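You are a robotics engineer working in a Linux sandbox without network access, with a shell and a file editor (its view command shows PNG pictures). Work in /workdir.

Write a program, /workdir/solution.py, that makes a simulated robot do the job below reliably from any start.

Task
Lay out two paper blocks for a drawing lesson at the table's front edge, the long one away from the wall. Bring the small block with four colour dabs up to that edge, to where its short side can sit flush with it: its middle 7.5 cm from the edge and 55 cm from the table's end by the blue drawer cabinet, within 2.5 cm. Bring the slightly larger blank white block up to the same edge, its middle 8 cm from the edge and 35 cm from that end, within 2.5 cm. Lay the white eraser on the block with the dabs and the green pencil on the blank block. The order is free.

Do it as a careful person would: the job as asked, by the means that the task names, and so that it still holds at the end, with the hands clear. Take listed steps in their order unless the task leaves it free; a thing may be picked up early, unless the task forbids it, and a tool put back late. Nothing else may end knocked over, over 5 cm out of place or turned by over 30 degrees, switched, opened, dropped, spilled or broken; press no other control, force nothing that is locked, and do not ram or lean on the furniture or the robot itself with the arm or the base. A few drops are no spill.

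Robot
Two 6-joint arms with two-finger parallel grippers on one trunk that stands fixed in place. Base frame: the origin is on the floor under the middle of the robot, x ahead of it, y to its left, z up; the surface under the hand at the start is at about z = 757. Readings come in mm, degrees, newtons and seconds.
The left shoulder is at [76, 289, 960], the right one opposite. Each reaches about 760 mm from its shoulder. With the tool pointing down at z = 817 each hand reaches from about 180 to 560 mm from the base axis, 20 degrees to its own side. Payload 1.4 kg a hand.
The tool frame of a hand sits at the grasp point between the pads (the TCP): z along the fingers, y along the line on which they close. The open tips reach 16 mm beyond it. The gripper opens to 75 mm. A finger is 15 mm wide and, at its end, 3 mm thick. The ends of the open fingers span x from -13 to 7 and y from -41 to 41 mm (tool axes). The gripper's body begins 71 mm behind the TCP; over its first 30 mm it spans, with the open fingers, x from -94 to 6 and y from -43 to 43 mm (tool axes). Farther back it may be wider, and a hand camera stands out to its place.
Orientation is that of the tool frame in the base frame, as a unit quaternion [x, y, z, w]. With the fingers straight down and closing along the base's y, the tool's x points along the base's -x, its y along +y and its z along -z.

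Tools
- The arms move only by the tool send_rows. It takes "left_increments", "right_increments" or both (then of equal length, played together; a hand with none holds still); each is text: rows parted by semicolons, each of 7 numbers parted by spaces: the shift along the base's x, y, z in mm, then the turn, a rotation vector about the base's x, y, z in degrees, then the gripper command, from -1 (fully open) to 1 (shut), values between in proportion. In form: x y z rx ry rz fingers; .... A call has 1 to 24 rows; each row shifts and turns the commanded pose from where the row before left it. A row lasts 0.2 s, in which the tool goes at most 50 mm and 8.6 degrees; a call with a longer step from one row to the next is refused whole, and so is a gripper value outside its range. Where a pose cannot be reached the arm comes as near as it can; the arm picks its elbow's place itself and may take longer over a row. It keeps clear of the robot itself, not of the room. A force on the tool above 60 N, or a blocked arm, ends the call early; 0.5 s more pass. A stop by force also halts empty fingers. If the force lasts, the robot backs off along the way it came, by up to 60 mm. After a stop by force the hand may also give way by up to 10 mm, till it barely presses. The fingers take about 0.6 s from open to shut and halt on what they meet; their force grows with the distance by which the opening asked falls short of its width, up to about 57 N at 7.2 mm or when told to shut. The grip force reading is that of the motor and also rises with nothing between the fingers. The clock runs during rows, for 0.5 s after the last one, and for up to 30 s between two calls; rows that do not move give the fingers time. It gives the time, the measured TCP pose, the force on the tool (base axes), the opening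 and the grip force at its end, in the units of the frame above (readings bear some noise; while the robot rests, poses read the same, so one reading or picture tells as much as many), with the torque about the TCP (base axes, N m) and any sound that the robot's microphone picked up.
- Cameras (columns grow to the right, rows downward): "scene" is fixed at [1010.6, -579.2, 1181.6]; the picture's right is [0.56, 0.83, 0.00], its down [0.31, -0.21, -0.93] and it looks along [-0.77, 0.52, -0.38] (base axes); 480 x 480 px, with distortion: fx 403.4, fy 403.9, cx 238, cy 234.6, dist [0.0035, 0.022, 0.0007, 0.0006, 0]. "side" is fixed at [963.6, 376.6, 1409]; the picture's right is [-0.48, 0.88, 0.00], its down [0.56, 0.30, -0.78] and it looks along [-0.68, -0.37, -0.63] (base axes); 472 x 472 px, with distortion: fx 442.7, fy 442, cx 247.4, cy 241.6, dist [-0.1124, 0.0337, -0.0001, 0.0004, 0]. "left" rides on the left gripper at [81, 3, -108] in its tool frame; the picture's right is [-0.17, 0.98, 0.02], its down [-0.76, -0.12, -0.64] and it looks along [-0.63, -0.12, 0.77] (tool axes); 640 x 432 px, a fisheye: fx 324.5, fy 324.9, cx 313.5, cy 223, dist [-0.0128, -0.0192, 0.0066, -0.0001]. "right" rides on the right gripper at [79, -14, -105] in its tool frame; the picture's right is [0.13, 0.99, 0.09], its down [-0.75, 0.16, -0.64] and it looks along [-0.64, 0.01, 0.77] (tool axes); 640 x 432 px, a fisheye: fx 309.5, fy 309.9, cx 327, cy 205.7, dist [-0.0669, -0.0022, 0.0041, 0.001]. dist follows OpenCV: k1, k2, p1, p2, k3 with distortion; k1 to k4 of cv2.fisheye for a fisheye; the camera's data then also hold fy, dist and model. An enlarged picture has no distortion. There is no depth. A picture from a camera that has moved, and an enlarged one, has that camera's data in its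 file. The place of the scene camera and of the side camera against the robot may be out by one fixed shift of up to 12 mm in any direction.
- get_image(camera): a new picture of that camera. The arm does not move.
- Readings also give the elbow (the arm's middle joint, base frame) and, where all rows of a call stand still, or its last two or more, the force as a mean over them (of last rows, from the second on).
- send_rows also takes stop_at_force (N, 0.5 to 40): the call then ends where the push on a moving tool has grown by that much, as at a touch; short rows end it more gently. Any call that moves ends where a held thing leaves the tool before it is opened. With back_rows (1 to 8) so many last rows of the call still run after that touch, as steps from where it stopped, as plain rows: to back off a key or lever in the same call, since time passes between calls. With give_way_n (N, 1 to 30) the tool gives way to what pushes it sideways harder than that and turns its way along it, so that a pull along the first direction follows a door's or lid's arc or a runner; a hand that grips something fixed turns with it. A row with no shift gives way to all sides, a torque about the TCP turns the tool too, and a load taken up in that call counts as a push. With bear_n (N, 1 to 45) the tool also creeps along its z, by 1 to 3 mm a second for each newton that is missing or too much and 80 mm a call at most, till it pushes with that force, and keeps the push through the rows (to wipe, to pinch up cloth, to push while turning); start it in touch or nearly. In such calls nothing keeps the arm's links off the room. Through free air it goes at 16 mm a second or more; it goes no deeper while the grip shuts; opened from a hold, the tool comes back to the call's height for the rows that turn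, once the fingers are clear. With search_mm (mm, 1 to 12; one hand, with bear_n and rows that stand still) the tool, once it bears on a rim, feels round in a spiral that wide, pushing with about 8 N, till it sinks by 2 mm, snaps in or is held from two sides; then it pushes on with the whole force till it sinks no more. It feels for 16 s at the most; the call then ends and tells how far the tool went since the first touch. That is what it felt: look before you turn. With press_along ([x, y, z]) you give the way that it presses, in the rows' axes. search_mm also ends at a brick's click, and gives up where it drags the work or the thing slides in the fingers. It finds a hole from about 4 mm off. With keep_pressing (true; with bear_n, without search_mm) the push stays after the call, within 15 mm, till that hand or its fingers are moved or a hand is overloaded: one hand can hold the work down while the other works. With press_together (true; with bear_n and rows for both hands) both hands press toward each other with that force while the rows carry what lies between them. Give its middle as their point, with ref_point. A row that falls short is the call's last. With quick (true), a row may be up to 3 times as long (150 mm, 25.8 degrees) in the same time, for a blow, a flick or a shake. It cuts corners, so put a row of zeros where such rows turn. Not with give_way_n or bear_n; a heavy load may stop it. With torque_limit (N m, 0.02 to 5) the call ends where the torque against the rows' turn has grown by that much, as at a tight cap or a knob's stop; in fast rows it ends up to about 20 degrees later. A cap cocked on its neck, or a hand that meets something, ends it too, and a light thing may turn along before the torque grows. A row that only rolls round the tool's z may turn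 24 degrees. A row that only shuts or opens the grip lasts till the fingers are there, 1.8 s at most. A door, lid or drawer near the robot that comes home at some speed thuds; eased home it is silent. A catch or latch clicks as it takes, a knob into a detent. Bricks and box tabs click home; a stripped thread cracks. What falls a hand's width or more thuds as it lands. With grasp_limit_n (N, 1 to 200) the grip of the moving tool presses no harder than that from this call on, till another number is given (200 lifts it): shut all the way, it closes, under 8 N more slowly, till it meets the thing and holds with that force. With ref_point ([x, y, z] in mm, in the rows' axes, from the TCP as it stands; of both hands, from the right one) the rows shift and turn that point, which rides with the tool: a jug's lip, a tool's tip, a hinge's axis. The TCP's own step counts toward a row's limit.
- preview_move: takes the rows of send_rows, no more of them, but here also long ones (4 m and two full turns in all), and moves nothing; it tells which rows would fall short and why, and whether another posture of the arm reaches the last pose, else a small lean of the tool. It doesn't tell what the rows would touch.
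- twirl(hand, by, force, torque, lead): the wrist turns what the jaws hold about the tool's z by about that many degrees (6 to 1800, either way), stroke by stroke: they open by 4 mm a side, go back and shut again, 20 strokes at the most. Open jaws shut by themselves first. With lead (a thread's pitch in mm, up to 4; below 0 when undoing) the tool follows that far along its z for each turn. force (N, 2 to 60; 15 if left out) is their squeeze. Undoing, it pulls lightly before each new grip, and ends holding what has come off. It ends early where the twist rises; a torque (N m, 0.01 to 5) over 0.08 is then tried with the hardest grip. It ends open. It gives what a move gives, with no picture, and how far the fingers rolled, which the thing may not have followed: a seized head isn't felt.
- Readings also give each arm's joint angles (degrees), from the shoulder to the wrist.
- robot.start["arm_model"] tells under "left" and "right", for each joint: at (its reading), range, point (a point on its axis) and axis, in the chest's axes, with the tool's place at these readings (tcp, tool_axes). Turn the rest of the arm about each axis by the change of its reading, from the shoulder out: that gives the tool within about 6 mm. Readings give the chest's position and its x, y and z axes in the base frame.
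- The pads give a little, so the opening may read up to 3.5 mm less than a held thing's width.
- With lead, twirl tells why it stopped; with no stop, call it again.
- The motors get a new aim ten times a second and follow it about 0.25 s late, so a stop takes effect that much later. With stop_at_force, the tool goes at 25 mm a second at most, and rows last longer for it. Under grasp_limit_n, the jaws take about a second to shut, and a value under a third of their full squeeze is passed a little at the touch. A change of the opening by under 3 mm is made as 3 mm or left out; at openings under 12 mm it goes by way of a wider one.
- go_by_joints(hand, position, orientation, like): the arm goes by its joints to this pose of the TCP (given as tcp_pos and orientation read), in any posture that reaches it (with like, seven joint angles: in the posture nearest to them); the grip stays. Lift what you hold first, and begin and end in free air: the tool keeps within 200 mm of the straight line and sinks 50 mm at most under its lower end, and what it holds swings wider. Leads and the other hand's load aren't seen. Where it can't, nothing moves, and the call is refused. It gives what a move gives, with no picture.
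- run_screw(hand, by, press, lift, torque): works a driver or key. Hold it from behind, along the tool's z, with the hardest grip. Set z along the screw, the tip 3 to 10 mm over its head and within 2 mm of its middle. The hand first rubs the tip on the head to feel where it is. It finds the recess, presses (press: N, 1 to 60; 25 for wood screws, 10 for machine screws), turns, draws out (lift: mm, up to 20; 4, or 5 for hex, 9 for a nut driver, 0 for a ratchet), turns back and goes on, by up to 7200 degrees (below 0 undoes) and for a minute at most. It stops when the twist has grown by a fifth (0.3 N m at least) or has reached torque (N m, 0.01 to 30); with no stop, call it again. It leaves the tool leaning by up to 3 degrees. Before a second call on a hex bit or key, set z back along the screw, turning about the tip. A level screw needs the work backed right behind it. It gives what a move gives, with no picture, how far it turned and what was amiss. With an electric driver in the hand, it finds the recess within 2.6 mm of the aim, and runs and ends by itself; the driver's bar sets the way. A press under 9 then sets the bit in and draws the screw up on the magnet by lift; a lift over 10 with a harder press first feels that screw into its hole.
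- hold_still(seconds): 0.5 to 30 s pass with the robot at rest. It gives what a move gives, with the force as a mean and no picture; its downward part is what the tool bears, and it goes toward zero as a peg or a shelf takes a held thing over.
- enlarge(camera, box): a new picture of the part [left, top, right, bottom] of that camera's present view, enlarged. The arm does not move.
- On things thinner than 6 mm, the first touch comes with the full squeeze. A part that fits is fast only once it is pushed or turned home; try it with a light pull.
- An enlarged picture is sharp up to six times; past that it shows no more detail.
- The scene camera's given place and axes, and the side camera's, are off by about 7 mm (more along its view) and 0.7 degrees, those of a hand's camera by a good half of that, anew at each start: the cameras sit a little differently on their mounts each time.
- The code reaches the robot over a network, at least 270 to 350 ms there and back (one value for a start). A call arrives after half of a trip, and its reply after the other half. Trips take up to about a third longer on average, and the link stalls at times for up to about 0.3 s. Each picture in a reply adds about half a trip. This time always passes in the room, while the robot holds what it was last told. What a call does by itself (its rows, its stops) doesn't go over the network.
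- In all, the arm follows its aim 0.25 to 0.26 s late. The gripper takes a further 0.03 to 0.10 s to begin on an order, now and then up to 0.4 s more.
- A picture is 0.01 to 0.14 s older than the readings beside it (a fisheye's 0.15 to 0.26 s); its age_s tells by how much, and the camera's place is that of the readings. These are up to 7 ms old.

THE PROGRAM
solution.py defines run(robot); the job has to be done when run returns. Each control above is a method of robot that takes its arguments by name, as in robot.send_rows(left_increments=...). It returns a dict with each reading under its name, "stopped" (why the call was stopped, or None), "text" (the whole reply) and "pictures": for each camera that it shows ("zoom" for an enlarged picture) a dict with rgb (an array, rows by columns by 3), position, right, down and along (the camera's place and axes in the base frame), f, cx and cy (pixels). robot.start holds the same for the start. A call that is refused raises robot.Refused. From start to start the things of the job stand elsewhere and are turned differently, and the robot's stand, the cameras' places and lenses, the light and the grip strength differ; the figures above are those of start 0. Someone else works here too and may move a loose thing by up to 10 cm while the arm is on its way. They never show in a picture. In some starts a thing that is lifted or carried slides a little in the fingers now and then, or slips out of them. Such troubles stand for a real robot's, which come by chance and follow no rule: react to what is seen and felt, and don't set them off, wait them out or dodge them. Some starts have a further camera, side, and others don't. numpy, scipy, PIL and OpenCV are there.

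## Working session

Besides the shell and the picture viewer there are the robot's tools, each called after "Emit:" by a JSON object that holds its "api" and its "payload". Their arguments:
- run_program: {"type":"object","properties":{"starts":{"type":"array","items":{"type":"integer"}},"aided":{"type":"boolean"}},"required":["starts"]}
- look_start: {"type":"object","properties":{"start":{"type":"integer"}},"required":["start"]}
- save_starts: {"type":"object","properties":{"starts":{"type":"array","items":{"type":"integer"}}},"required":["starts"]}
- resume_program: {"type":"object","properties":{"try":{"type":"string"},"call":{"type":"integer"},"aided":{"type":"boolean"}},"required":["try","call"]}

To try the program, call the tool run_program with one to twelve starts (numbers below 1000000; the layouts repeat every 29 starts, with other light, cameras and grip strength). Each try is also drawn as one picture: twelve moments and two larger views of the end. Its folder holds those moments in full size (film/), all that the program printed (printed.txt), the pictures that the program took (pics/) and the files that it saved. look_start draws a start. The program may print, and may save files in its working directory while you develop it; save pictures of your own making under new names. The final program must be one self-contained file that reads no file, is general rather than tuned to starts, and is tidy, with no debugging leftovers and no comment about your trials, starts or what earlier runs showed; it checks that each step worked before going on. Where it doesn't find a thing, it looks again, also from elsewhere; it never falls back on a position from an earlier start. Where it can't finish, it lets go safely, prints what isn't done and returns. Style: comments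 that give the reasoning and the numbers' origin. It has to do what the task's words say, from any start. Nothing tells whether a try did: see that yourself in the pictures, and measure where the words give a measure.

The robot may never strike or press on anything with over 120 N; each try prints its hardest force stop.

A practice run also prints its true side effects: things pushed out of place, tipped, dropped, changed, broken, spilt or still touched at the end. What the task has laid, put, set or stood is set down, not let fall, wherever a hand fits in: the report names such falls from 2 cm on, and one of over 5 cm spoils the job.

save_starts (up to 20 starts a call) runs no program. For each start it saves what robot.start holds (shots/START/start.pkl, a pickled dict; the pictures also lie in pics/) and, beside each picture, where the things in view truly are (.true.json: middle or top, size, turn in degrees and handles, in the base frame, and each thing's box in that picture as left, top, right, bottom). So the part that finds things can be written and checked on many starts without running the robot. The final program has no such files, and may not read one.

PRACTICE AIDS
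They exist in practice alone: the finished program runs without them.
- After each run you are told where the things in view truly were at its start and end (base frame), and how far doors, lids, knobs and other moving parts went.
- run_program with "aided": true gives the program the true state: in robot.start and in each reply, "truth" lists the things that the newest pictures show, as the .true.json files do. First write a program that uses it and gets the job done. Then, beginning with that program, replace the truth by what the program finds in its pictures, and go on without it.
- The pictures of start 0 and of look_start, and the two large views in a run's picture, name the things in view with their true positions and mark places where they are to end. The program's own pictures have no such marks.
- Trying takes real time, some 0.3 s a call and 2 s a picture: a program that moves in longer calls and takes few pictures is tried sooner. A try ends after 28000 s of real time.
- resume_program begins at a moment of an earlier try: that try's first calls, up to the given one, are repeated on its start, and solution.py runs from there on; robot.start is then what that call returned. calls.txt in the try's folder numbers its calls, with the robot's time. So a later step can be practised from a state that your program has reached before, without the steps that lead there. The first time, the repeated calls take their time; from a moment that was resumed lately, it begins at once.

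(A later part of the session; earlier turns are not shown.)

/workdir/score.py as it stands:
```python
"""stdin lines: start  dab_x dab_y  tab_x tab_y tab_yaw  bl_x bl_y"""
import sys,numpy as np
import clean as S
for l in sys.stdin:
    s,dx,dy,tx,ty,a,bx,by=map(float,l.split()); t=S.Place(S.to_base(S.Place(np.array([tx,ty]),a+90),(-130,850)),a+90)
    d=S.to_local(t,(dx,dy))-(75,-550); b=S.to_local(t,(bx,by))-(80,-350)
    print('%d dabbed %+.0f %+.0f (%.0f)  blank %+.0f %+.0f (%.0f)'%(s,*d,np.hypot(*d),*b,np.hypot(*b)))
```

Emit:
{"api": "run_program", "payload": {"starts": [74,75,76,77,78,79,80,81,82,83,84,85]}}

```text
start 74: the program ran to its end; ended at 347 s after 235 calls; force stops 0; side effects: none; picture: runs/019_start74/film.png
truly, at the start (base frame, mm): postcard block middle [482.0, 14.0, 768.0], turned -93.0 degrees; painting table front top [408.0, -340.0, 764.0], turned -93.0 degrees; sketch block middle [549.0, 208.0, 768.0], turned -112.0 degrees; eraser middle [413.0, -331.0, 770.0], turned -120.0 degrees; sketching pencil middle [470.0, 411.0, 767.0], turned -161.0 degrees; crimson paint pan middle [641.0, -499.0, 772.0], turned -99.0 degrees; ochre yellow paint pan middle [634.0, -543.0, 772.0], turned -98.0 degrees; forest green paint pan middle [628.0, -587.0, 772.0], turned -99.0 degrees; white paint pan middle [621.0, -631.0, 772.0], turned -98.0 degrees; rose madder paint pan middle [668.0, -502.0, 772.0], turned -99.0 degrees; lemon yellow paint pan middle [661.0, -546.0, 772.0], turned -98.0 degrees; round brush middle [598.0, -262.0, 778.0], turned 80.0 degrees; pine green paint pan middle [655.0, -593.0, 772.0], turned -98.0 degrees; blue grey paint pan middle [648.0, -637.0, 772.0], turned -99.0 degrees; carmine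 paint pan middle [695.0, -508.0, 772.0], turned -99.0 degrees; olive green paint pan middle [688.0, -552.0, 772.0], turned -98.0 degrees
truly, at the end (base frame, mm): postcard block middle [371.0, -37.0, 768.0], turned -93.0 degrees; painting table front top [408.0, -340.0, 764.0], turned -93.0 degrees; sketch block middle [387.0, 166.0, 768.0], turned -93.0 degrees; eraser middle [368.0, -37.0, 778.0], turned 176.0 degrees; sketching pencil middle [380.0, 171.0, 775.0], turned 144.0 degrees; round brush middle [598.0, -262.0, 778.0], turned 80.0 degrees
truly, parts that move: sketchbook cover turns from 0 (shut) to 180 (open) degrees: 180 at the start, 180 to 180 on the way, 180 at the end; painted page turns from 0 (shut) to 180 (open) degrees: -0 at the start, -0 to -0 on the way, -0 at the end

start 75: the program ran to its end; ended at 335 s after 240 calls; force stops 0; side effects: none; picture: runs/019_start75/film.png
truly, at the start (base frame, mm): postcard block middle [495.0, -125.0, 755.0], turned -88.0 degrees; painting table front top [446.0, -300.0, 751.0], turned -88.0 degrees; sketch block middle [539.0, 62.0, 755.0], turned -83.0 degrees; eraser middle [509.0, -269.0, 757.0], turned 11.0 degrees; sketching pencil middle [528.0, 364.0, 755.0], turned -167.0 degrees; round brush middle [671.0, -244.0, 766.0], turned 88.0 degrees
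truly, at the end (base frame, mm): postcard block middle [382.0, 0.0, 755.0], turned -88.0 degrees; painting table front top [446.0, -300.0, 751.0], turned -88.0 degrees; sketch block middle [382.0, 193.0, 755.0], turned -88.0 degrees; eraser middle [388.0, -9.0, 765.0], turned 2.0 degrees; sketching pencil middle [375.0, 198.0, 763.0], turned 149.0 degrees; crimson paint pan middle [639.0, -414.0, 760.0], turned -97.0 degrees
truly, parts that move: sketchbook cover turns from 0 (shut) to 180 (open) degrees: 180 at the start, 180 to 180 on the way, 180 at the end; painted page turns from 0 (shut) to 180 (open) degrees: -0 at the start, -0 to -0 on the way, -0 at the end

start 76: the program ran to its end; ended at 336 s after 234 calls; force stops 0; side effects: none; picture: runs/019_start76/film.png
truly, at the start (base frame, mm): postcard block middle [485.0, -161.0, 755.0], turned -97.0 degrees; painting table front top [375.0, -396.0, 751.0], turned -96.0 degrees; sketch block middle [532.0, 99.0, 755.0], turned -84.0 degrees; eraser middle [401.0, -296.0, 757.0], turned -63.0 degrees; sketching pencil middle [405.0, 333.0, 754.0], turned -9.0 degrees; crimson paint pan middle [602.0, -563.0, 759.0], turned -101.0 degrees; ochre yellow paint pan middle [594.0, -607.0, 759.0], turned -101.0 degrees; round brush middle [581.0, -390.0, 765.0], turned 85.0 degrees; forest green paint pan middle [585.0, -651.0, 759.0], turned -101.0 degrees; white paint pan middle [577.0, -695.0, 759.0], turned -101.0 degrees; rose madder paint pan middle [629.0, -567.0, 759.0], turned -101.0 degrees; lemon yellow paint pan middle [621.0, -612.0, 759.0], turned -101.0 degrees; pine green paint pan middle [612.0, -658.0, 759.0], turned -101.0 degrees; blue grey paint pan middle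 [603.0, -702.0, 759.0], turned -101.0 degrees; carmine paint pan middle [656.0, -575.0, 759.0], turned -101.0 degrees; olive green paint pan middle [647.0, -619.0, 759.0], turned -101.0 degrees
truly, at the end (base frame, mm): postcard block middle [350.0, -89.0, 755.0], turned -95.0 degrees; painting table front top [375.0, -396.0, 751.0], turned -96.0 degrees; sketch block middle [376.0, 105.0, 755.0], turned -96.0 degrees; eraser middle [351.0, -92.0, 765.0], turned -6.0 degrees; sketching pencil middle [380.0, 100.0, 762.0], turned -39.0 degrees; round brush middle [581.0, -390.0, 765.0], turned 85.0 degrees
truly, parts that move: sketchbook cover turns from 0 (shut) to 180 (open) degrees: 180 at the start, 180 to 180 on the way, 180 at the end; painted page turns from 0 (shut) to 180 (open) degrees: -0 at the start, -0 to -0 on the way, -0 at the end

start 77: the program ran to its end; ended at 328 s after 250 calls; force stops 0; side effects: none; picture: runs/019_start77/film.png
truly, at the start (base frame, mm): postcard block middle [479.0, -117.0, 758.0], turned -91.0 degrees; painting table front top [377.0, -402.0, 754.0], turned -93.0 degrees; sketch block middle [467.0, 85.0, 758.0], turned -93.0 degrees; eraser middle [416.0, -264.0, 760.0], turned 161.0 degrees; sketching pencil middle [454.0, 291.0, 757.0], turned 129.0 degrees; crimson paint pan middle [605.0, -567.0, 762.0], turned -102.0 degrees; ochre yellow paint pan middle [596.0, -610.0, 762.0], turned -102.0 degrees; round brush middle [583.0, -388.0, 768.0], turned 87.0 degrees; forest green paint pan middle [587.0, -654.0, 762.0], turned -102.0 degrees; white paint pan middle [578.0, -698.0, 762.0], turned -102.0 degrees; rose madder paint pan middle [632.0, -571.0, 762.0], turned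 -102.0 degrees; lemon yellow paint pan middle [623.0, -615.0, 762.0], turned -102.0 degrees; pine green paint pan middle [613.0, -661.0, 762.0], turned -102.0 degrees; blue grey paint pan middle [604.0, -706.0, 762.0], turned -102.0 degrees; carmine paint pan middle [658.0, -579.0, 762.0], turned -102.0 degrees; olive green paint pan middle [649.0, -623.0, 762.0], turned -101.0 degrees
truly, at the end (base frame, mm): postcard block middle [340.0, -99.0, 758.0], turned -93.0 degrees; painting table front top [377.0, -402.0, 754.0], turned -93.0 degrees; sketch block middle [355.0, 100.0, 758.0], turned -93.0 degrees; eraser middle [341.0, -99.0, 768.0], turned 177.0 degrees; sketching pencil middle [348.0, 103.0, 765.0], turned 144.0 degrees; round brush middle [583.0, -388.0, 768.0], turned 87.0 degrees
truly, parts that move: sketchbook cover turns from 0 (shut) to 180 (open) degrees: 180 at the start, 180 to 180 on the way, 180 at the end; painted page turns from 0 (shut) to 180 (open) degrees: -0 at the start, -0 to -0 on the way, -0 at the end

start 78: the program ran to its end; ended at 308 s after 224 calls; force stops 0; side effects: none; picture: runs/019_start78/film.png
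truly, at the start (base frame, mm): postcard block middle [389.0, -178.0, 756.0], turned -91.0 degrees; painting table front top [354.0, -395.0, 752.0], turned -91.0 degrees; sketch block middle [399.0, 96.0, 756.0], turned -91.0 degrees; eraser middle [422.0, -360.0, 758.0], turned -113.0 degrees; sketching pencil middle [320.0, 327.0, 755.0], turned 86.0 degrees; round brush middle [566.0, -357.0, 766.0], turned 84.0 degrees; sketchbook cover middle [724.0, -137.0, 753.0], turned to 180.0 degrees (shut 0.0, open 180.0); sketchbook middle [704.0, -362.0, 761.0], turned -95.0 degrees; painted page middle [704.0, -366.0, 760.0], turned to -0.0 degrees (shut 0.0, open 180.0)
truly, at the end (base frame, mm): postcard block middle [308.0, -93.0, 756.0], turned -91.0 degrees; painting table front top [354.0, -395.0, 752.0], turned -91.0 degrees; sketch block middle [315.0, 105.0, 756.0], turned -91.0 degrees; eraser middle [307.0, -96.0, 766.0], turned 178.0 degrees; sketching pencil middle [324.0, 104.0, 763.0], turned -34.0 degrees; round brush middle [566.0, -357.0, 766.0], turned 84.0 degrees
truly, parts that move: sketchbook cover turns from 0 (shut) to 180 (open) degrees: 180 at the start, 180 to 180 on the way, 180 at the end; painted page turns from 0 (shut) to 180 (open) degrees: -0 at the start, -0 to -0 on the way, -0 at the end

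start 79: the program ran to its end; ended at 426 s after 291 calls; force stops 0; side effects: none; picture: runs/019_start79/film.png
truly, at the start (base frame, mm): postcard block middle [446.0, -167.0, 767.0], turned -96.0 degrees; painting table front top [391.0, -372.0, 763.0], turned -96.0 degrees; sketch block middle [522.0, 96.0, 767.0], turned -96.0 degrees; eraser middle [411.0, -308.0, 769.0], turned 147.0 degrees; sketching pencil middle [535.0, 332.0, 767.0], turned -168.0 degrees
truly, at the end (base frame, mm): postcard block middle [379.0, -66.0, 767.0], turned -97.0 degrees; painting table front top [391.0, -372.0, 763.0], turned -96.0 degrees; sketch block middle [402.0, 135.0, 767.0], turned -97.0 degrees; eraser middle [372.0, -65.0, 777.0], turned 173.0 degrees; sketching pencil middle [395.0, 149.0, 775.0], turned 140.0 degrees
truly, parts that move: sketchbook cover turns from 0 (shut) to 180 (open) degrees: 180 at the start, 180 to 180 on the way, 180 at the end; painted page turns from 0 (shut) to 180 (open) degrees: -0 at the start, -0 to -0 on the way, -0 at the end

start 80: the program ran to its end; ended at 290 s after 217 calls; force stops 0; side effects: none; picture: runs/019_start80/film.png
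truly, at the start (base frame, mm): postcard block middle [453.0, -93.0, 769.0], turned -89.0 degrees; painting table front top [429.0, -327.0, 766.0], turned -89.0 degrees; sketch block middle [435.0, 124.0, 769.0], turned -89.0 degrees; eraser middle [379.0, -274.0, 771.0], turned -28.0 degrees; sketching pencil middle [458.0, 342.0, 769.0], turned -79.0 degrees; round brush middle [624.0, -295.0, 780.0], turned 87.0 degrees; crimson paint pan middle [672.0, -469.0, 774.0], turned -95.0 degrees
truly, at the end (base frame, mm): postcard block middle [371.0, -27.0, 769.0], turned -90.0 degrees; painting table front top [429.0, -327.0, 766.0], turned -89.0 degrees; sketch block middle [371.0, 169.0, 769.0], turned -90.0 degrees; eraser middle [370.0, -31.0, 779.0], turned 0.0 degrees; sketching pencil middle [375.0, 165.0, 777.0], turned -33.0 degrees; round brush middle [624.0, -295.0, 780.0], turned 87.0 degrees
truly, parts that move: sketchbook cover turns from 0 (shut) to 180 (open) degrees: 180 at the start, 180 to 180 on the way, 180 at the end; painted page turns from 0 (shut) to 180 (open) degrees: -0 at the start, -0 to -0 on the way, -0 at the end

start 81: the program ran to its end; ended at 303 s after 224 calls; force stops 0; side effects: none; picture: runs/019_start81/film.png
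truly, at the start (base frame, mm): postcard block middle [456.0, -38.0, 760.0], turned -92.0 degrees; painting table front top [396.0, -282.0, 756.0], turned -86.0 degrees; sketch block middle [417.0, 231.0, 760.0], turned -86.0 degrees; eraser middle [521.0, -207.0, 762.0], turned 100.0 degrees; sketching pencil middle [383.0, 354.0, 759.0], turned 28.0 degrees; round brush middle [576.0, -225.0, 771.0], turned 93.0 degrees; ochre yellow paint pan middle [629.0, -437.0, 764.0], turned -97.0 degrees; forest green paint pan middle [624.0, -482.0, 764.0], turned -97.0 degrees; crimson paint pan middle [635.0, -393.0, 764.0], turned -97.0 degrees; white paint pan middle [618.0, -526.0, 764.0], turned -97.0 degrees; lemon yellow paint pan middle [657.0, -440.0, 764.0], turned -97.0 degrees; pine green paint pan middle [651.0, -486.0, 764.0], turned -97.0 degrees; rose madder paint pan middle [662.0, -395.0, 764.0], turned -97.0 degrees; blue grey paint pan middle [645.0, -531.0, 764.0], turned -97.0 degrees; olive green paint pan middle [683.0, -445.0, 764.0], turned -97.0 degrees; black paint pan middle [678.0, -490.0, 764.0], turned -97.0 degrees
truly, at the end (base frame, mm): postcard block middle [322.0, 15.0, 760.0], turned -86.0 degrees; painting table front top [396.0, -282.0, 756.0], turned -86.0 degrees; sketch block middle [312.0, 212.0, 760.0], turned -86.0 degrees; eraser middle [320.0, 9.0, 770.0], turned 94.0 degrees; sketching pencil middle [317.0, 209.0, 767.0], turned -29.0 degrees; round brush middle [576.0, -225.0, 771.0], turned 93.0 degrees; crimson paint pan middle [635.0, -393.0, 764.0], turned -97.0 degrees; ochre yellow paint pan middle [629.0, -437.0, 764.0], turned -97.0 degrees
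truly, parts that move: sketchbook cover turns from 0 (shut) to 180 (open) degrees: 180 at the start, 180 to 180 on the way, 180 at the end; painted page turns from 0 (shut) to 180 (open) degrees: -0 at the start, -0 to -0 on the way, -0 at the end

start 82: the program ran to its end; ended at 345 s after 240 calls; force stops 0; side effects: none; picture: runs/019_start82/film.png
truly, at the start (base frame, mm): postcard block middle [519.0, -62.0, 758.0], turned -85.0 degrees; painting table front top [431.0, -337.0, 754.0], turned -92.0 degrees; sketch block middle [569.0, 83.0, 758.0], turned -87.0 degrees; eraser middle [527.0, -211.0, 760.0], turned 72.0 degrees; sketching pencil middle [567.0, 396.0, 757.0], turned -82.0 degrees; round brush middle [636.0, -320.0, 769.0], turned 88.0 degrees; sketchbook cover middle [780.0, -91.0, 756.0], turned to 180.0 degrees (shut 0.0, open 180.0)
truly, at the end (base frame, mm): postcard block middle [391.0, -35.0, 758.0], turned -91.0 degrees; painting table front top [431.0, -337.0, 754.0], turned -92.0 degrees; sketch block middle [401.0, 162.0, 758.0], turned -93.0 degrees; eraser middle [394.0, -40.0, 768.0], turned 0.0 degrees; sketching pencil middle [395.0, 167.0, 765.0], turned 144.0 degrees; round brush middle [636.0, -320.0, 769.0], turned 88.0 degrees
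truly, parts that move: sketchbook cover turns from 0 (shut) to 180 (open) degrees: 180 at the start, 180 to 180 on the way, 180 at the end; painted page turns from 0 (shut) to 180 (open) degrees: -0 at the start, -0 to -0 on the way, -0 at the end

start 83: the program ran to its end; ended at 328 s after 243 calls; force stops 0; side effects: none; picture: runs/019_start83/film.png
truly, at the start (base frame, mm): postcard block middle [512.0, -161.0, 767.0], turned -86.0 degrees; painting table front top [405.0, -369.0, 764.0], turned -93.0 degrees; sketch block middle [536.0, -10.0, 767.0], turned -103.0 degrees; eraser middle [486.0, -276.0, 769.0], turned 162.0 degrees; sketching pencil middle [491.0, 412.0, 767.0], turned -17.0 degrees; round brush middle [634.0, -324.0, 778.0], turned 84.0 degrees
truly, at the end (base frame, mm): postcard block middle [366.0, -67.0, 767.0], turned -92.0 degrees; painting table front top [405.0, -369.0, 764.0], turned -93.0 degrees; sketch block middle [378.0, 128.0, 767.0], turned -93.0 degrees; eraser middle [367.0, -69.0, 777.0], turned 177.0 degrees; sketching pencil middle [386.0, 121.0, 775.0], turned -35.0 degrees; round brush middle [634.0, -324.0, 778.0], turned 84.0 degrees
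truly, parts that move: sketchbook cover turns from 0 (shut) to 180 (open) degrees: 180 at the start, 180 to 180 on the way, 180 at the end; painted page turns from 0 (shut) to 180 (open) degrees: -0 at the start, -0 to -0 on the way, -0 at the end

start 84: the program ran to its end; ended at 319 s after 240 calls; force stops 0; side effects: none; picture: runs/019_start84/film.png
truly, at the start (base frame, mm): postcard block middle [428.0, -193.0, 761.0], turned -95.0 degrees; painting table front top [365.0, -394.0, 757.0], turned -95.0 degrees; sketch block middle [476.0, 74.0, 761.0], turned -95.0 degrees; eraser middle [500.0, -329.0, 763.0], turned -75.0 degrees; sketching pencil middle [462.0, 315.0, 760.0], turned 143.0 degrees; round brush middle [584.0, -364.0, 772.0], turned 80.0 degrees; sketchbook cover middle [760.0, -158.0, 759.0], turned to 180.0 degrees (shut 0.0, open 180.0)
truly, at the end (base frame, mm): postcard block middle [338.0, -88.0, 761.0], turned -96.0 degrees; painting table front top [365.0, -394.0, 757.0], turned -95.0 degrees; sketch block middle [364.0, 110.0, 761.0], turned -95.0 degrees; eraser middle [335.0, -90.0, 771.0], turned -5.0 degrees; sketching pencil middle [352.0, 120.0, 768.0], turned 142.0 degrees; round brush middle [584.0, -364.0, 772.0], turned 80.0 degrees
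truly, parts that move: sketchbook cover turns from 0 (shut) to 180 (open) degrees: 180 at the start, 180 to 180 on the way, 180 at the end; painted page turns from 0 (shut) to 180 (open) degrees: -0 at the start, -0 to -0 on the way, -0 at the end

start 85: the program ran to its end; ended at 324 s after 223 calls; force stops 0; side effects: none; picture: runs/019_start85/film.png
truly, at the start (base frame, mm): postcard block middle [439.0, -122.0, 762.0], turned -84.0 degrees; painting table front top [412.0, -341.0, 758.0], turned -84.0 degrees; sketch block middle [391.0, 195.0, 762.0], turned -84.0 degrees; eraser middle [330.0, -206.0, 764.0], turned 18.0 degrees; sketching pencil middle [436.0, 357.0, 762.0], turned -121.0 degrees; round brush middle [612.0, -293.0, 773.0], turned 97.0 degrees; crimson paint pan middle [668.0, -467.0, 767.0], turned -93.0 degrees; ochre yellow paint pan middle [666.0, -512.0, 767.0], turned -93.0 degrees; forest green paint pan middle [664.0, -557.0, 767.0], turned -93.0 degrees; white paint pan middle [662.0, -601.0, 767.0], turned -93.0 degrees; rose madder paint pan middle [696.0, -468.0, 767.0], turned -93.0 degrees; lemon yellow paint pan middle [693.0, -513.0, 767.0], turned -93.0 degrees; pine green paint pan middle [691.0, -559.0, 767.0], turned -93.0 degrees; blue grey paint pan middle [689.0, -605.0, 767.0], turned -93.0 degrees; carmine paint pan middle [723.0, -471.0, 767.0], turned -93.0 degrees; olive green paint pan middle [721.0, -516.0, 767.0], turned -93.0 degrees
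truly, at the end (base frame, mm): postcard block middle [326.0, -48.0, 762.0], turned -83.0 degrees; painting table front top [412.0, -341.0, 758.0], turned -84.0 degrees; sketch block middle [311.0, 151.0, 762.0], turned -83.0 degrees; eraser middle [327.0, -47.0, 772.0], turned 6.0 degrees; sketching pencil middle [301.0, 155.0, 770.0], turned 154.0 degrees; round brush middle [612.0, -293.0, 773.0], turned 97.0 degrees
truly, parts that move: sketchbook cover turns from 0 (shut) to 180 (open) degrees: 180 at the start, 180 to 180 on the way, 180 at the end; painted page turns from 0 (shut) to 180 (open) degrees: -0 at the start, -0 to -0 on the way, -0 at the end
```

```bash
cd /workdir && python3 score.py <<'E'
74 371 -37 408 -340 -93 387 166
75 382 0 446 -300 -88 382 193
76 350 -89 375 -396 -96 376 105
77 340 -99 377 -402 -93 355 100
78 308 -93 354 -395 -91 315 105
79 379 -66 391 -372 -96 402 135
80 371 -27 429 -327 -89 371 169
81 322 15 396 -282 -86 312 212
82 391 -35 431 -337 -92 401 162
83 366 -67 405 -369 -93 378 128
84 338 -88 365 -394 -95 364 110
85 326 -48 412 -341 -84 311 151
E
cat runs/019_*/printed.txt | head; cmp solution.py clean.py && cmp solution.py runs/019_start79/solution.py && echo same
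```

```text
74 dabbed +2 +1 (2)  blank +3 +4 (5)
75 dabbed +2 +2 (3)  blank +3 -5 (6)
76 dabbed -2 +3 (3)  blank -1 -2 (2)
77 dabbed +2 +1 (2)  blank +2 +0 (2)
78 dabbed +4 +1 (4)  blank +2 -1 (2)
79 dabbed +11 +3 (11)  blank +8 +5 (10)
80 dabbed +2 +1 (2)  blank +1 -3 (3)
81 dabbed +2 +1 (2)  blank +1 -1 (1)
82 dabbed +4 +0 (5)  blank +3 -2 (4)
83 dabbed +0 -0 (1)  blank -3 -5 (6)
84 dabbed +1 +2 (3)  blank +5 +2 (5)
85 dabbed +0 +0 (0)  blank +1 -0 (1)
same
```

View /workdir/runs/019_start79/film.png

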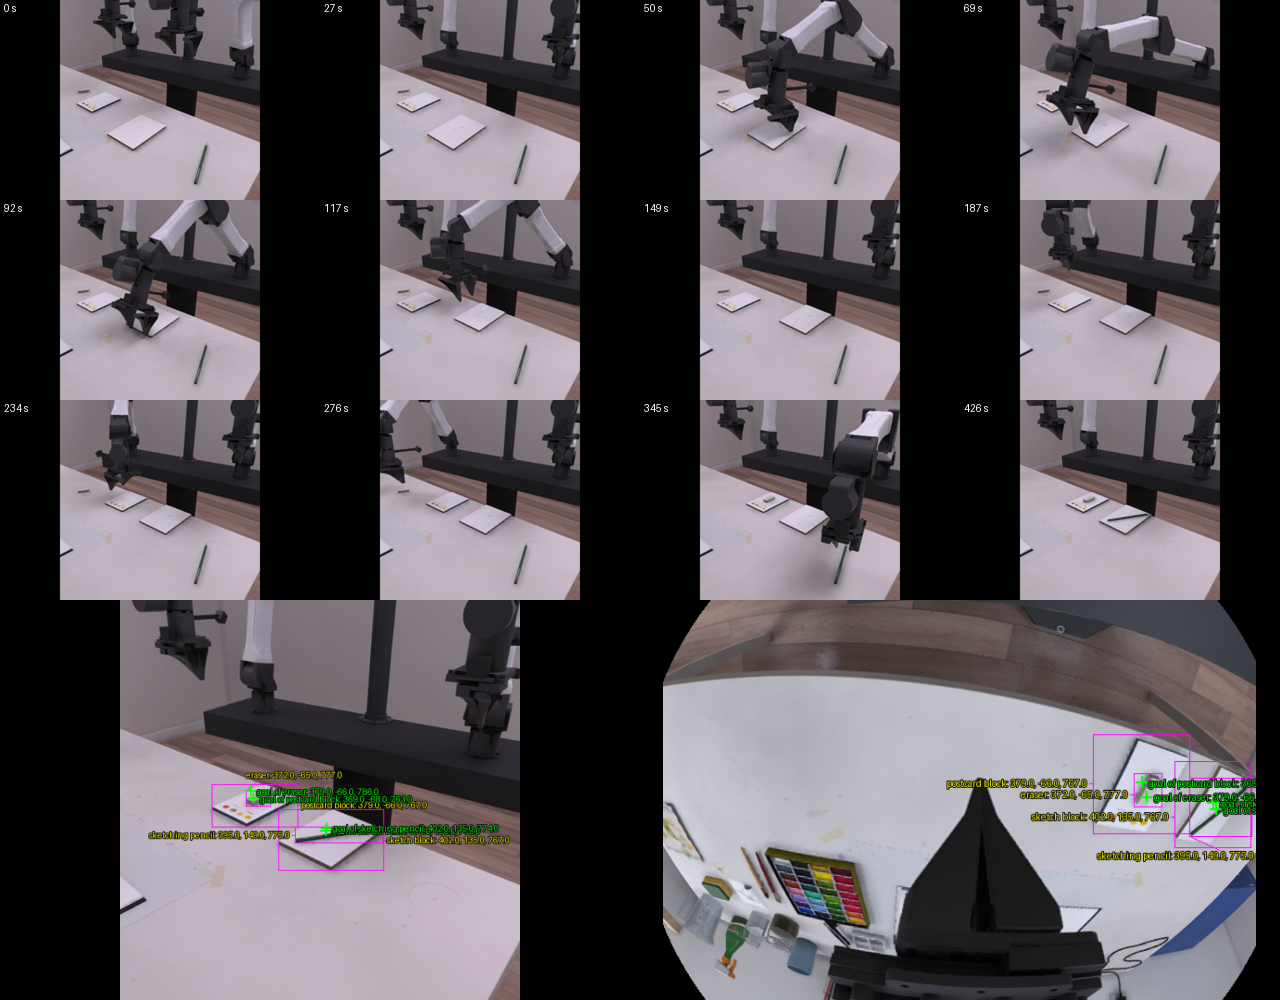

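Emit:
{"api": "run_program", "payload": {"starts": [29028,58000,87001,116002,145003,174004,203005,232006,261007]}}

```text
start 29028: the program ran to its end; ended at 341 s after 240 calls; force stops 0; side effects: none; picture: runs/020_start29028/film.png
truly, at the start (base frame, mm): postcard block middle [533.0, -91.0, 762.0], turned -101.0 degrees; painting table front top [416.0, -419.0, 758.0], turned -94.0 degrees; sketch block middle [515.0, 53.0, 762.0], turned -94.0 degrees; eraser middle [436.0, -417.0, 764.0], turned 125.0 degrees; sketching pencil middle [453.0, 275.0, 762.0], turned 21.0 degrees
truly, at the end (base frame, mm): postcard block middle [379.0, -115.0, 762.0], turned -93.0 degrees; painting table front top [416.0, -419.0, 758.0], turned -94.0 degrees; sketch block middle [404.0, 78.0, 762.0], turned -96.0 degrees; eraser middle [382.0, -118.0, 772.0], turned 177.0 degrees; sketching pencil middle [408.0, 75.0, 770.0], turned -39.0 degrees; round brush middle [615.0, -368.0, 773.0], turned 86.0 degrees
truly, parts that move: sketchbook cover turns from 0 (shut) to 180 (open) degrees: 180 at the start, 180 to 180 on the way, 180 at the end; painted page turns from 0 (shut) to 180 (open) degrees: -0 at the start, -0 to -0 on the way, -0 at the end

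start 58000: the program ran to its end; ended at 361 s after 256 calls; force stops 0; side effects: none; picture: runs/020_start58000/film.png
truly, at the start (base frame, mm): postcard block middle [423.0, -257.0, 761.0], turned -109.0 degrees; painting table front top [387.0, -388.0, 757.0], turned -91.0 degrees; sketch block middle [491.0, 54.0, 761.0], turned -86.0 degrees; eraser middle [323.0, -367.0, 763.0], turned -141.0 degrees; sketching pencil middle [472.0, 307.0, 760.0], turned -88.0 degrees; round brush middle [599.0, -312.0, 771.0], turned 83.0 degrees; crimson paint pan middle [621.0, -492.0, 765.0], turned -109.0 degrees; painted page middle [737.0, -324.0, 765.0], turned to -0.0 degrees (shut 0.0, open 180.0); sketchbook middle [737.0, -320.0, 766.0], turned -97.0 degrees
truly, at the end (base frame, mm): postcard block middle [335.0, -88.0, 761.0], turned -91.0 degrees; painting table front top [387.0, -388.0, 757.0], turned -91.0 degrees; sketch block middle [342.0, 112.0, 761.0], turned -91.0 degrees; eraser middle [333.0, -95.0, 771.0], turned 179.0 degrees; sketching pencil middle [336.0, 120.0, 768.0], turned 146.0 degrees; round brush middle [599.0, -312.0, 771.0], turned 83.0 degrees
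truly, parts that move: painted page turns from 0 (shut) to 180 (open) degrees: -0 at the start, -0 to -0 on the way, -0 at the end; sketchbook cover turns from 0 (shut) to 180 (open) degrees: 180 at the start, 180 to 180 on the way, 180 at the end

start 87001: the program ran to its end; ended at 301 s after 226 calls; force stops 0; side effects: none; picture: runs/020_start87001/film.png
truly, at the start (base frame, mm): postcard block middle [455.0, -42.0, 766.0], turned -83.0 degrees; painting table front top [456.0, -338.0, 762.0], turned -83.0 degrees; sketch block middle [497.0, 138.0, 766.0], turned -87.0 degrees; eraser middle [377.0, -192.0, 768.0], turned 27.0 degrees; sketching pencil middle [476.0, 389.0, 765.0], turned -31.0 degrees; round brush middle [656.0, -288.0, 777.0], turned 97.0 degrees
truly, at the end (base frame, mm): postcard block middle [366.0, -46.0, 766.0], turned -83.0 degrees; painting table front top [456.0, -338.0, 762.0], turned -83.0 degrees; sketch block middle [347.0, 151.0, 766.0], turned -83.0 degrees; eraser middle [364.0, -46.0, 776.0], turned 8.0 degrees; sketching pencil middle [353.0, 151.0, 773.0], turned -25.0 degrees
truly, parts that move: sketchbook cover turns from 0 (shut) to 180 (open) degrees: 180 at the start, 180 to 180 on the way, 180 at the end; painted page turns from 0 (shut) to 180 (open) degrees: -0 at the start, -0 to -0 on the way, -0 at the end

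start 116002: the program ran to its end; ended at 329 s after 224 calls; force stops 0; side effects: none; picture: runs/020_start116002/film.png
truly, at the start (base frame, mm): postcard block middle [439.0, -21.0, 766.0], turned -84.0 degrees; painting table front top [429.0, -311.0, 762.0], turned -84.0 degrees; sketch block middle [394.0, 159.0, 766.0], turned -84.0 degrees; eraser middle [456.0, -356.0, 768.0], turned -85.0 degrees; sketching pencil middle [422.0, 408.0, 765.0], turned -69.0 degrees; crimson paint pan middle [652.0, -471.0, 770.0], turned -75.0 degrees; ochre yellow paint pan middle [663.0, -514.0, 770.0], turned -75.0 degrees; rose madder paint pan middle [678.0, -463.0, 770.0], turned -75.0 degrees; forest green paint pan middle [675.0, -558.0, 770.0], turned -75.0 degrees; round brush middle [610.0, -251.0, 777.0], turned 91.0 degrees; lemon yellow paint pan middle [689.0, -507.0, 770.0], turned -75.0 degrees; carmine paint pan middle [705.0, -458.0, 770.0], turned -75.0 degrees; white paint pan middle [686.0, -601.0, 770.0], turned -75.0 degrees; pine green paint pan middle [701.0, -552.0, 770.0], turned -75.0 degrees; olive green paint pan middle [716.0, -502.0, 770.0], turned -75.0 degrees; vermilion paint pan middle [730.0, -449.0, 770.0], turned -75.0 degrees
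truly, at the end (base frame, mm): postcard block middle [343.0, -18.0, 766.0], turned -84.0 degrees; painting table front top [429.0, -311.0, 762.0], turned -84.0 degrees; sketch block middle [333.0, 176.0, 766.0], turned -84.0 degrees; eraser middle [341.0, -18.0, 776.0], turned 5.0 degrees; sketching pencil middle [340.0, 172.0, 773.0], turned -27.0 degrees; round brush middle [610.0, -251.0, 777.0], turned 91.0 degrees
truly, parts that move: sketchbook cover turns from 0 (shut) to 180 (open) degrees: 180 at the start, 180 to 180 on the way, 180 at the end; painted page turns from 0 (shut) to 180 (open) degrees: -0 at the start, -0 to -0 on the way, -0 at the end

start 145003: the program ran to its end; ended at 328 s after 230 calls; force stops 0; side effects: none; picture: runs/020_start145003/film.png
truly, at the start (base frame, mm): postcard block middle [429.0, -84.0, 773.0], turned -96.0 degrees; painting table front top [358.0, -358.0, 769.0], turned -96.0 degrees; sketch block middle [461.0, 176.0, 773.0], turned -96.0 degrees; eraser middle [320.0, -278.0, 775.0], turned 32.0 degrees; sketching pencil middle [461.0, 348.0, 773.0], turned 128.0 degrees; round brush middle [541.0, -315.0, 784.0], turned 80.0 degrees; sketchbook cover middle [717.0, -110.0, 771.0], turned to 180.0 degrees (shut 0.0, open 180.0); painted page middle [677.0, -335.0, 778.0], turned to -0.0 degrees (shut 0.0, open 180.0); sketchbook middle [678.0, -331.0, 779.0], turned -100.0 degrees
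truly, at the end (base frame, mm): postcard block middle [339.0, -51.0, 773.0], turned -96.0 degrees; painting table front top [358.0, -358.0, 769.0], turned -96.0 degrees; sketch block middle [364.0, 144.0, 773.0], turned -96.0 degrees; eraser middle [339.0, -51.0, 783.0], turned 83.0 degrees; sketching pencil middle [356.0, 152.0, 781.0], turned 141.0 degrees; round brush middle [541.0, -315.0, 784.0], turned 80.0 degrees; crimson paint pan middle [582.0, -529.0, 778.0], turned -102.0 degrees
truly, parts that move: sketchbook cover turns from 0 (shut) to 180 (open) degrees: 180 at the start, 180 to 180 on the way, 180 at the end; painted page turns from 0 (shut) to 180 (open) degrees: -0 at the start, -0 to -0 on the way, -0 at the end
A setback with the eraser: the eraser is not where it was seen.

start 174004: the program ran to its end; ended at 312 s after 228 calls; force stops 0; side effects: none; picture: runs/020_start174004/film.png
truly, at the start (base frame, mm): postcard block middle [473.0, 58.0, 762.0], turned -84.0 degrees; painting table front top [414.0, -270.0, 758.0], turned -84.0 degrees; sketch block middle [426.0, 246.0, 762.0], turned -84.0 degrees; eraser middle [375.0, -209.0, 764.0], turned 106.0 degrees; sketching pencil middle [344.0, 343.0, 762.0], turned -157.0 degrees; round brush middle [626.0, -187.0, 773.0], turned 89.0 degrees
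truly, at the end (base frame, mm): postcard block middle [330.0, 22.0, 762.0], turned -85.0 degrees; painting table front top [414.0, -270.0, 758.0], turned -84.0 degrees; sketch block middle [308.0, 229.0, 762.0], turned -84.0 degrees; eraser middle [328.0, 13.0, 772.0], turned -84.0 degrees; sketching pencil middle [296.0, 237.0, 770.0], turned 153.0 degrees
truly, parts that move: sketchbook cover turns from 0 (shut) to 180 (open) degrees: 180 at the start, 180 to 180 on the way, 180 at the end; painted page turns from 0 (shut) to 180 (open) degrees: -0 at the start, -0 to -0 on the way, -0 at the end
A setback with the blank block: the left hand is stuck.

start 203005: the program ran to its end; ended at 329 s after 235 calls; force stops 0; side effects: none; picture: runs/020_start203005/film.png
truly, at the start (base frame, mm): postcard block middle [483.0, -69.0, 769.0], turned -95.0 degrees; painting table front top [407.0, -342.0, 765.0], turned -95.0 degrees; sketch block middle [584.0, 194.0, 769.0], turned -109.0 degrees; eraser middle [404.0, -337.0, 771.0], turned -157.0 degrees; sketching pencil middle [588.0, 366.0, 768.0], turned -95.0 degrees; crimson paint pan middle [623.0, -552.0, 773.0], turned -91.0 degrees; ochre yellow paint pan middle [622.0, -597.0, 773.0], turned -91.0 degrees; round brush middle [598.0, -323.0, 780.0], turned 87.0 degrees; rose madder paint pan middle [650.0, -552.0, 773.0], turned -91.0 degrees; forest green paint pan middle [621.0, -642.0, 773.0], turned -91.0 degrees; lemon yellow paint pan middle [649.0, -597.0, 773.0], turned -91.0 degrees; white paint pan middle [621.0, -686.0, 773.0], turned -91.0 degrees; carmine paint pan middle [678.0, -554.0, 773.0], turned -91.0 degrees; pine green paint pan middle [649.0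, -644.0, 773.0], turned -91.0 degrees; olive green paint pan middle [677.0, -599.0, 773.0], turned -91.0 degrees; blue grey paint pan middle [648.0, -689.0, 773.0], turned -91.0 degrees
truly, at the end (base frame, mm): postcard block middle [378.0, -39.0, 769.0], turned -95.0 degrees; painting table front top [407.0, -342.0, 765.0], turned -95.0 degrees; sketch block middle [401.0, 162.0, 769.0], turned -96.0 degrees; eraser middle [377.0, -39.0, 779.0], turned 175.0 degrees; sketching pencil middle [390.0, 171.0, 776.0], turned 141.0 degrees; round brush middle [598.0, -323.0, 780.0], turned 87.0 degrees
truly, parts that move: sketchbook cover turns from 0 (shut) to 180 (open) degrees: 180 at the start, 180 to 180 on the way, 180 at the end; painted page turns from 0 (shut) to 180 (open) degrees: -0 at the start, -0 to -0 on the way, -0 at the end

start 232006: the program ran to its end; ended at 325 s after 234 calls; force stops 0; side effects: none; picture: runs/020_start232006/film.png
truly, at the start (base frame, mm): postcard block middle [495.0, -191.0, 759.0], turned -76.0 degrees; painting table front top [400.0, -392.0, 755.0], turned -91.0 degrees; sketch block middle [511.0, 92.0, 759.0], turned -103.0 degrees; eraser middle [423.0, -336.0, 761.0], turned 64.0 degrees; sketching pencil middle [432.0, 254.0, 758.0], turned -135.0 degrees; crimson paint pan middle [595.0, -550.0, 764.0], turned -102.0 degrees; ochre yellow paint pan middle [586.0, -594.0, 764.0], turned -102.0 degrees; forest green paint pan middle [576.0, -638.0, 764.0], turned -102.0 degrees; round brush middle [605.0, -370.0, 770.0], turned 89.0 degrees; white paint pan middle [567.0, -681.0, 764.0], turned -102.0 degrees; rose madder paint pan middle [622.0, -555.0, 764.0], turned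 -102.0 degrees; lemon yellow paint pan middle [612.0, -599.0, 764.0], turned -102.0 degrees; pine green paint pan middle [603.0, -645.0, 764.0], turned -102.0 degrees
truly, at the end (base frame, mm): postcard block middle [352.0, -93.0, 759.0], turned -91.0 degrees; painting table front top [400.0, -392.0, 755.0], turned -91.0 degrees; sketch block middle [362.0, 106.0, 759.0], turned -92.0 degrees; eraser middle [350.0, -92.0, 769.0], turned -1.0 degrees; sketching pencil middle [354.0, 113.0, 766.0], turned 145.0 degrees; round brush middle [605.0, -370.0, 770.0], turned 89.0 degrees
truly, parts that move: sketchbook cover turns from 0 (shut) to 180 (open) degrees: 180 at the start, 180 to 180 on the way, 180 at the end; painted page turns from 0 (shut) to 180 (open) degrees: -0 at the start, -0 to -0 on the way, -0 at the end

start 261007: the program ran to its end; ended at 333 s after 234 calls; force stops 0; side effects: none; picture: runs/020_start261007/film.png
truly, at the start (base frame, mm): postcard block middle [465.0, -175.0, 755.0], turned -90.0 degrees; painting table front top [374.0, -345.0, 751.0], turned -94.0 degrees; sketch block middle [443.0, 104.0, 755.0], turned -94.0 degrees; eraser middle [371.0, -271.0, 757.0], turned 19.0 degrees; sketching pencil middle [438.0, 361.0, 754.0], turned 139.0 degrees; crimson paint pan middle [559.0, -519.0, 759.0], turned -91.0 degrees; ochre yellow paint pan middle [558.0, -564.0, 759.0], turned -91.0 degrees; forest green paint pan middle [557.0, -609.0, 759.0], turned -91.0 degrees; rose madder paint pan middle [586.0, -519.0, 759.0], turned -91.0 degrees; lemon yellow paint pan middle [585.0, -564.0, 759.0], turned -91.0 degrees; white paint pan middle [556.0, -653.0, 759.0], turned -91.0 degrees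; pine green paint pan middle [584.0, -611.0, 759.0], turned -91.0 degrees; carmine paint pan middle [613.0, -522.0, 759.0], turned -91.0 degrees; olive green paint pan middle [612.0, -567.0, 759.0], turned -91.0 degrees; blue grey paint pan middle [583.0, -656.0, 759.0], turned -91.0 degrees; round brush middle [580.0, -337.0, 765.0], turned 84.0 degrees
truly, at the end (base frame, mm): postcard block middle [343.0, -43.0, 755.0], turned -94.0 degrees; painting table front top [374.0, -345.0, 751.0], turned -94.0 degrees; sketch block middle [359.0, 154.0, 755.0], turned -94.0 degrees; eraser middle [342.0, -44.0, 765.0], turned 86.0 degrees; sketching pencil middle [350.0, 162.0, 762.0], turned 143.0 degrees; round brush middle [580.0, -337.0, 765.0], turned 84.0 degrees; crimson paint pan middle [559.0, -519.0, 759.0], turned -91.0 degrees; ochre yellow paint pan middle [558.0, -564.0, 759.0], turned -91.0 degrees; rose madder paint pan middle [586.0, -519.0, 759.0], turned -91.0 degrees
truly, parts that move: sketchbook cover turns from 0 (shut) to 180 (open) degrees: 180 at the start, 180 to 180 on the way, 180 at the end; painted page turns from 0 (shut) to 180 (open) degrees: -0 at the start, -0 to -0 on the way, -0 at the end
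```

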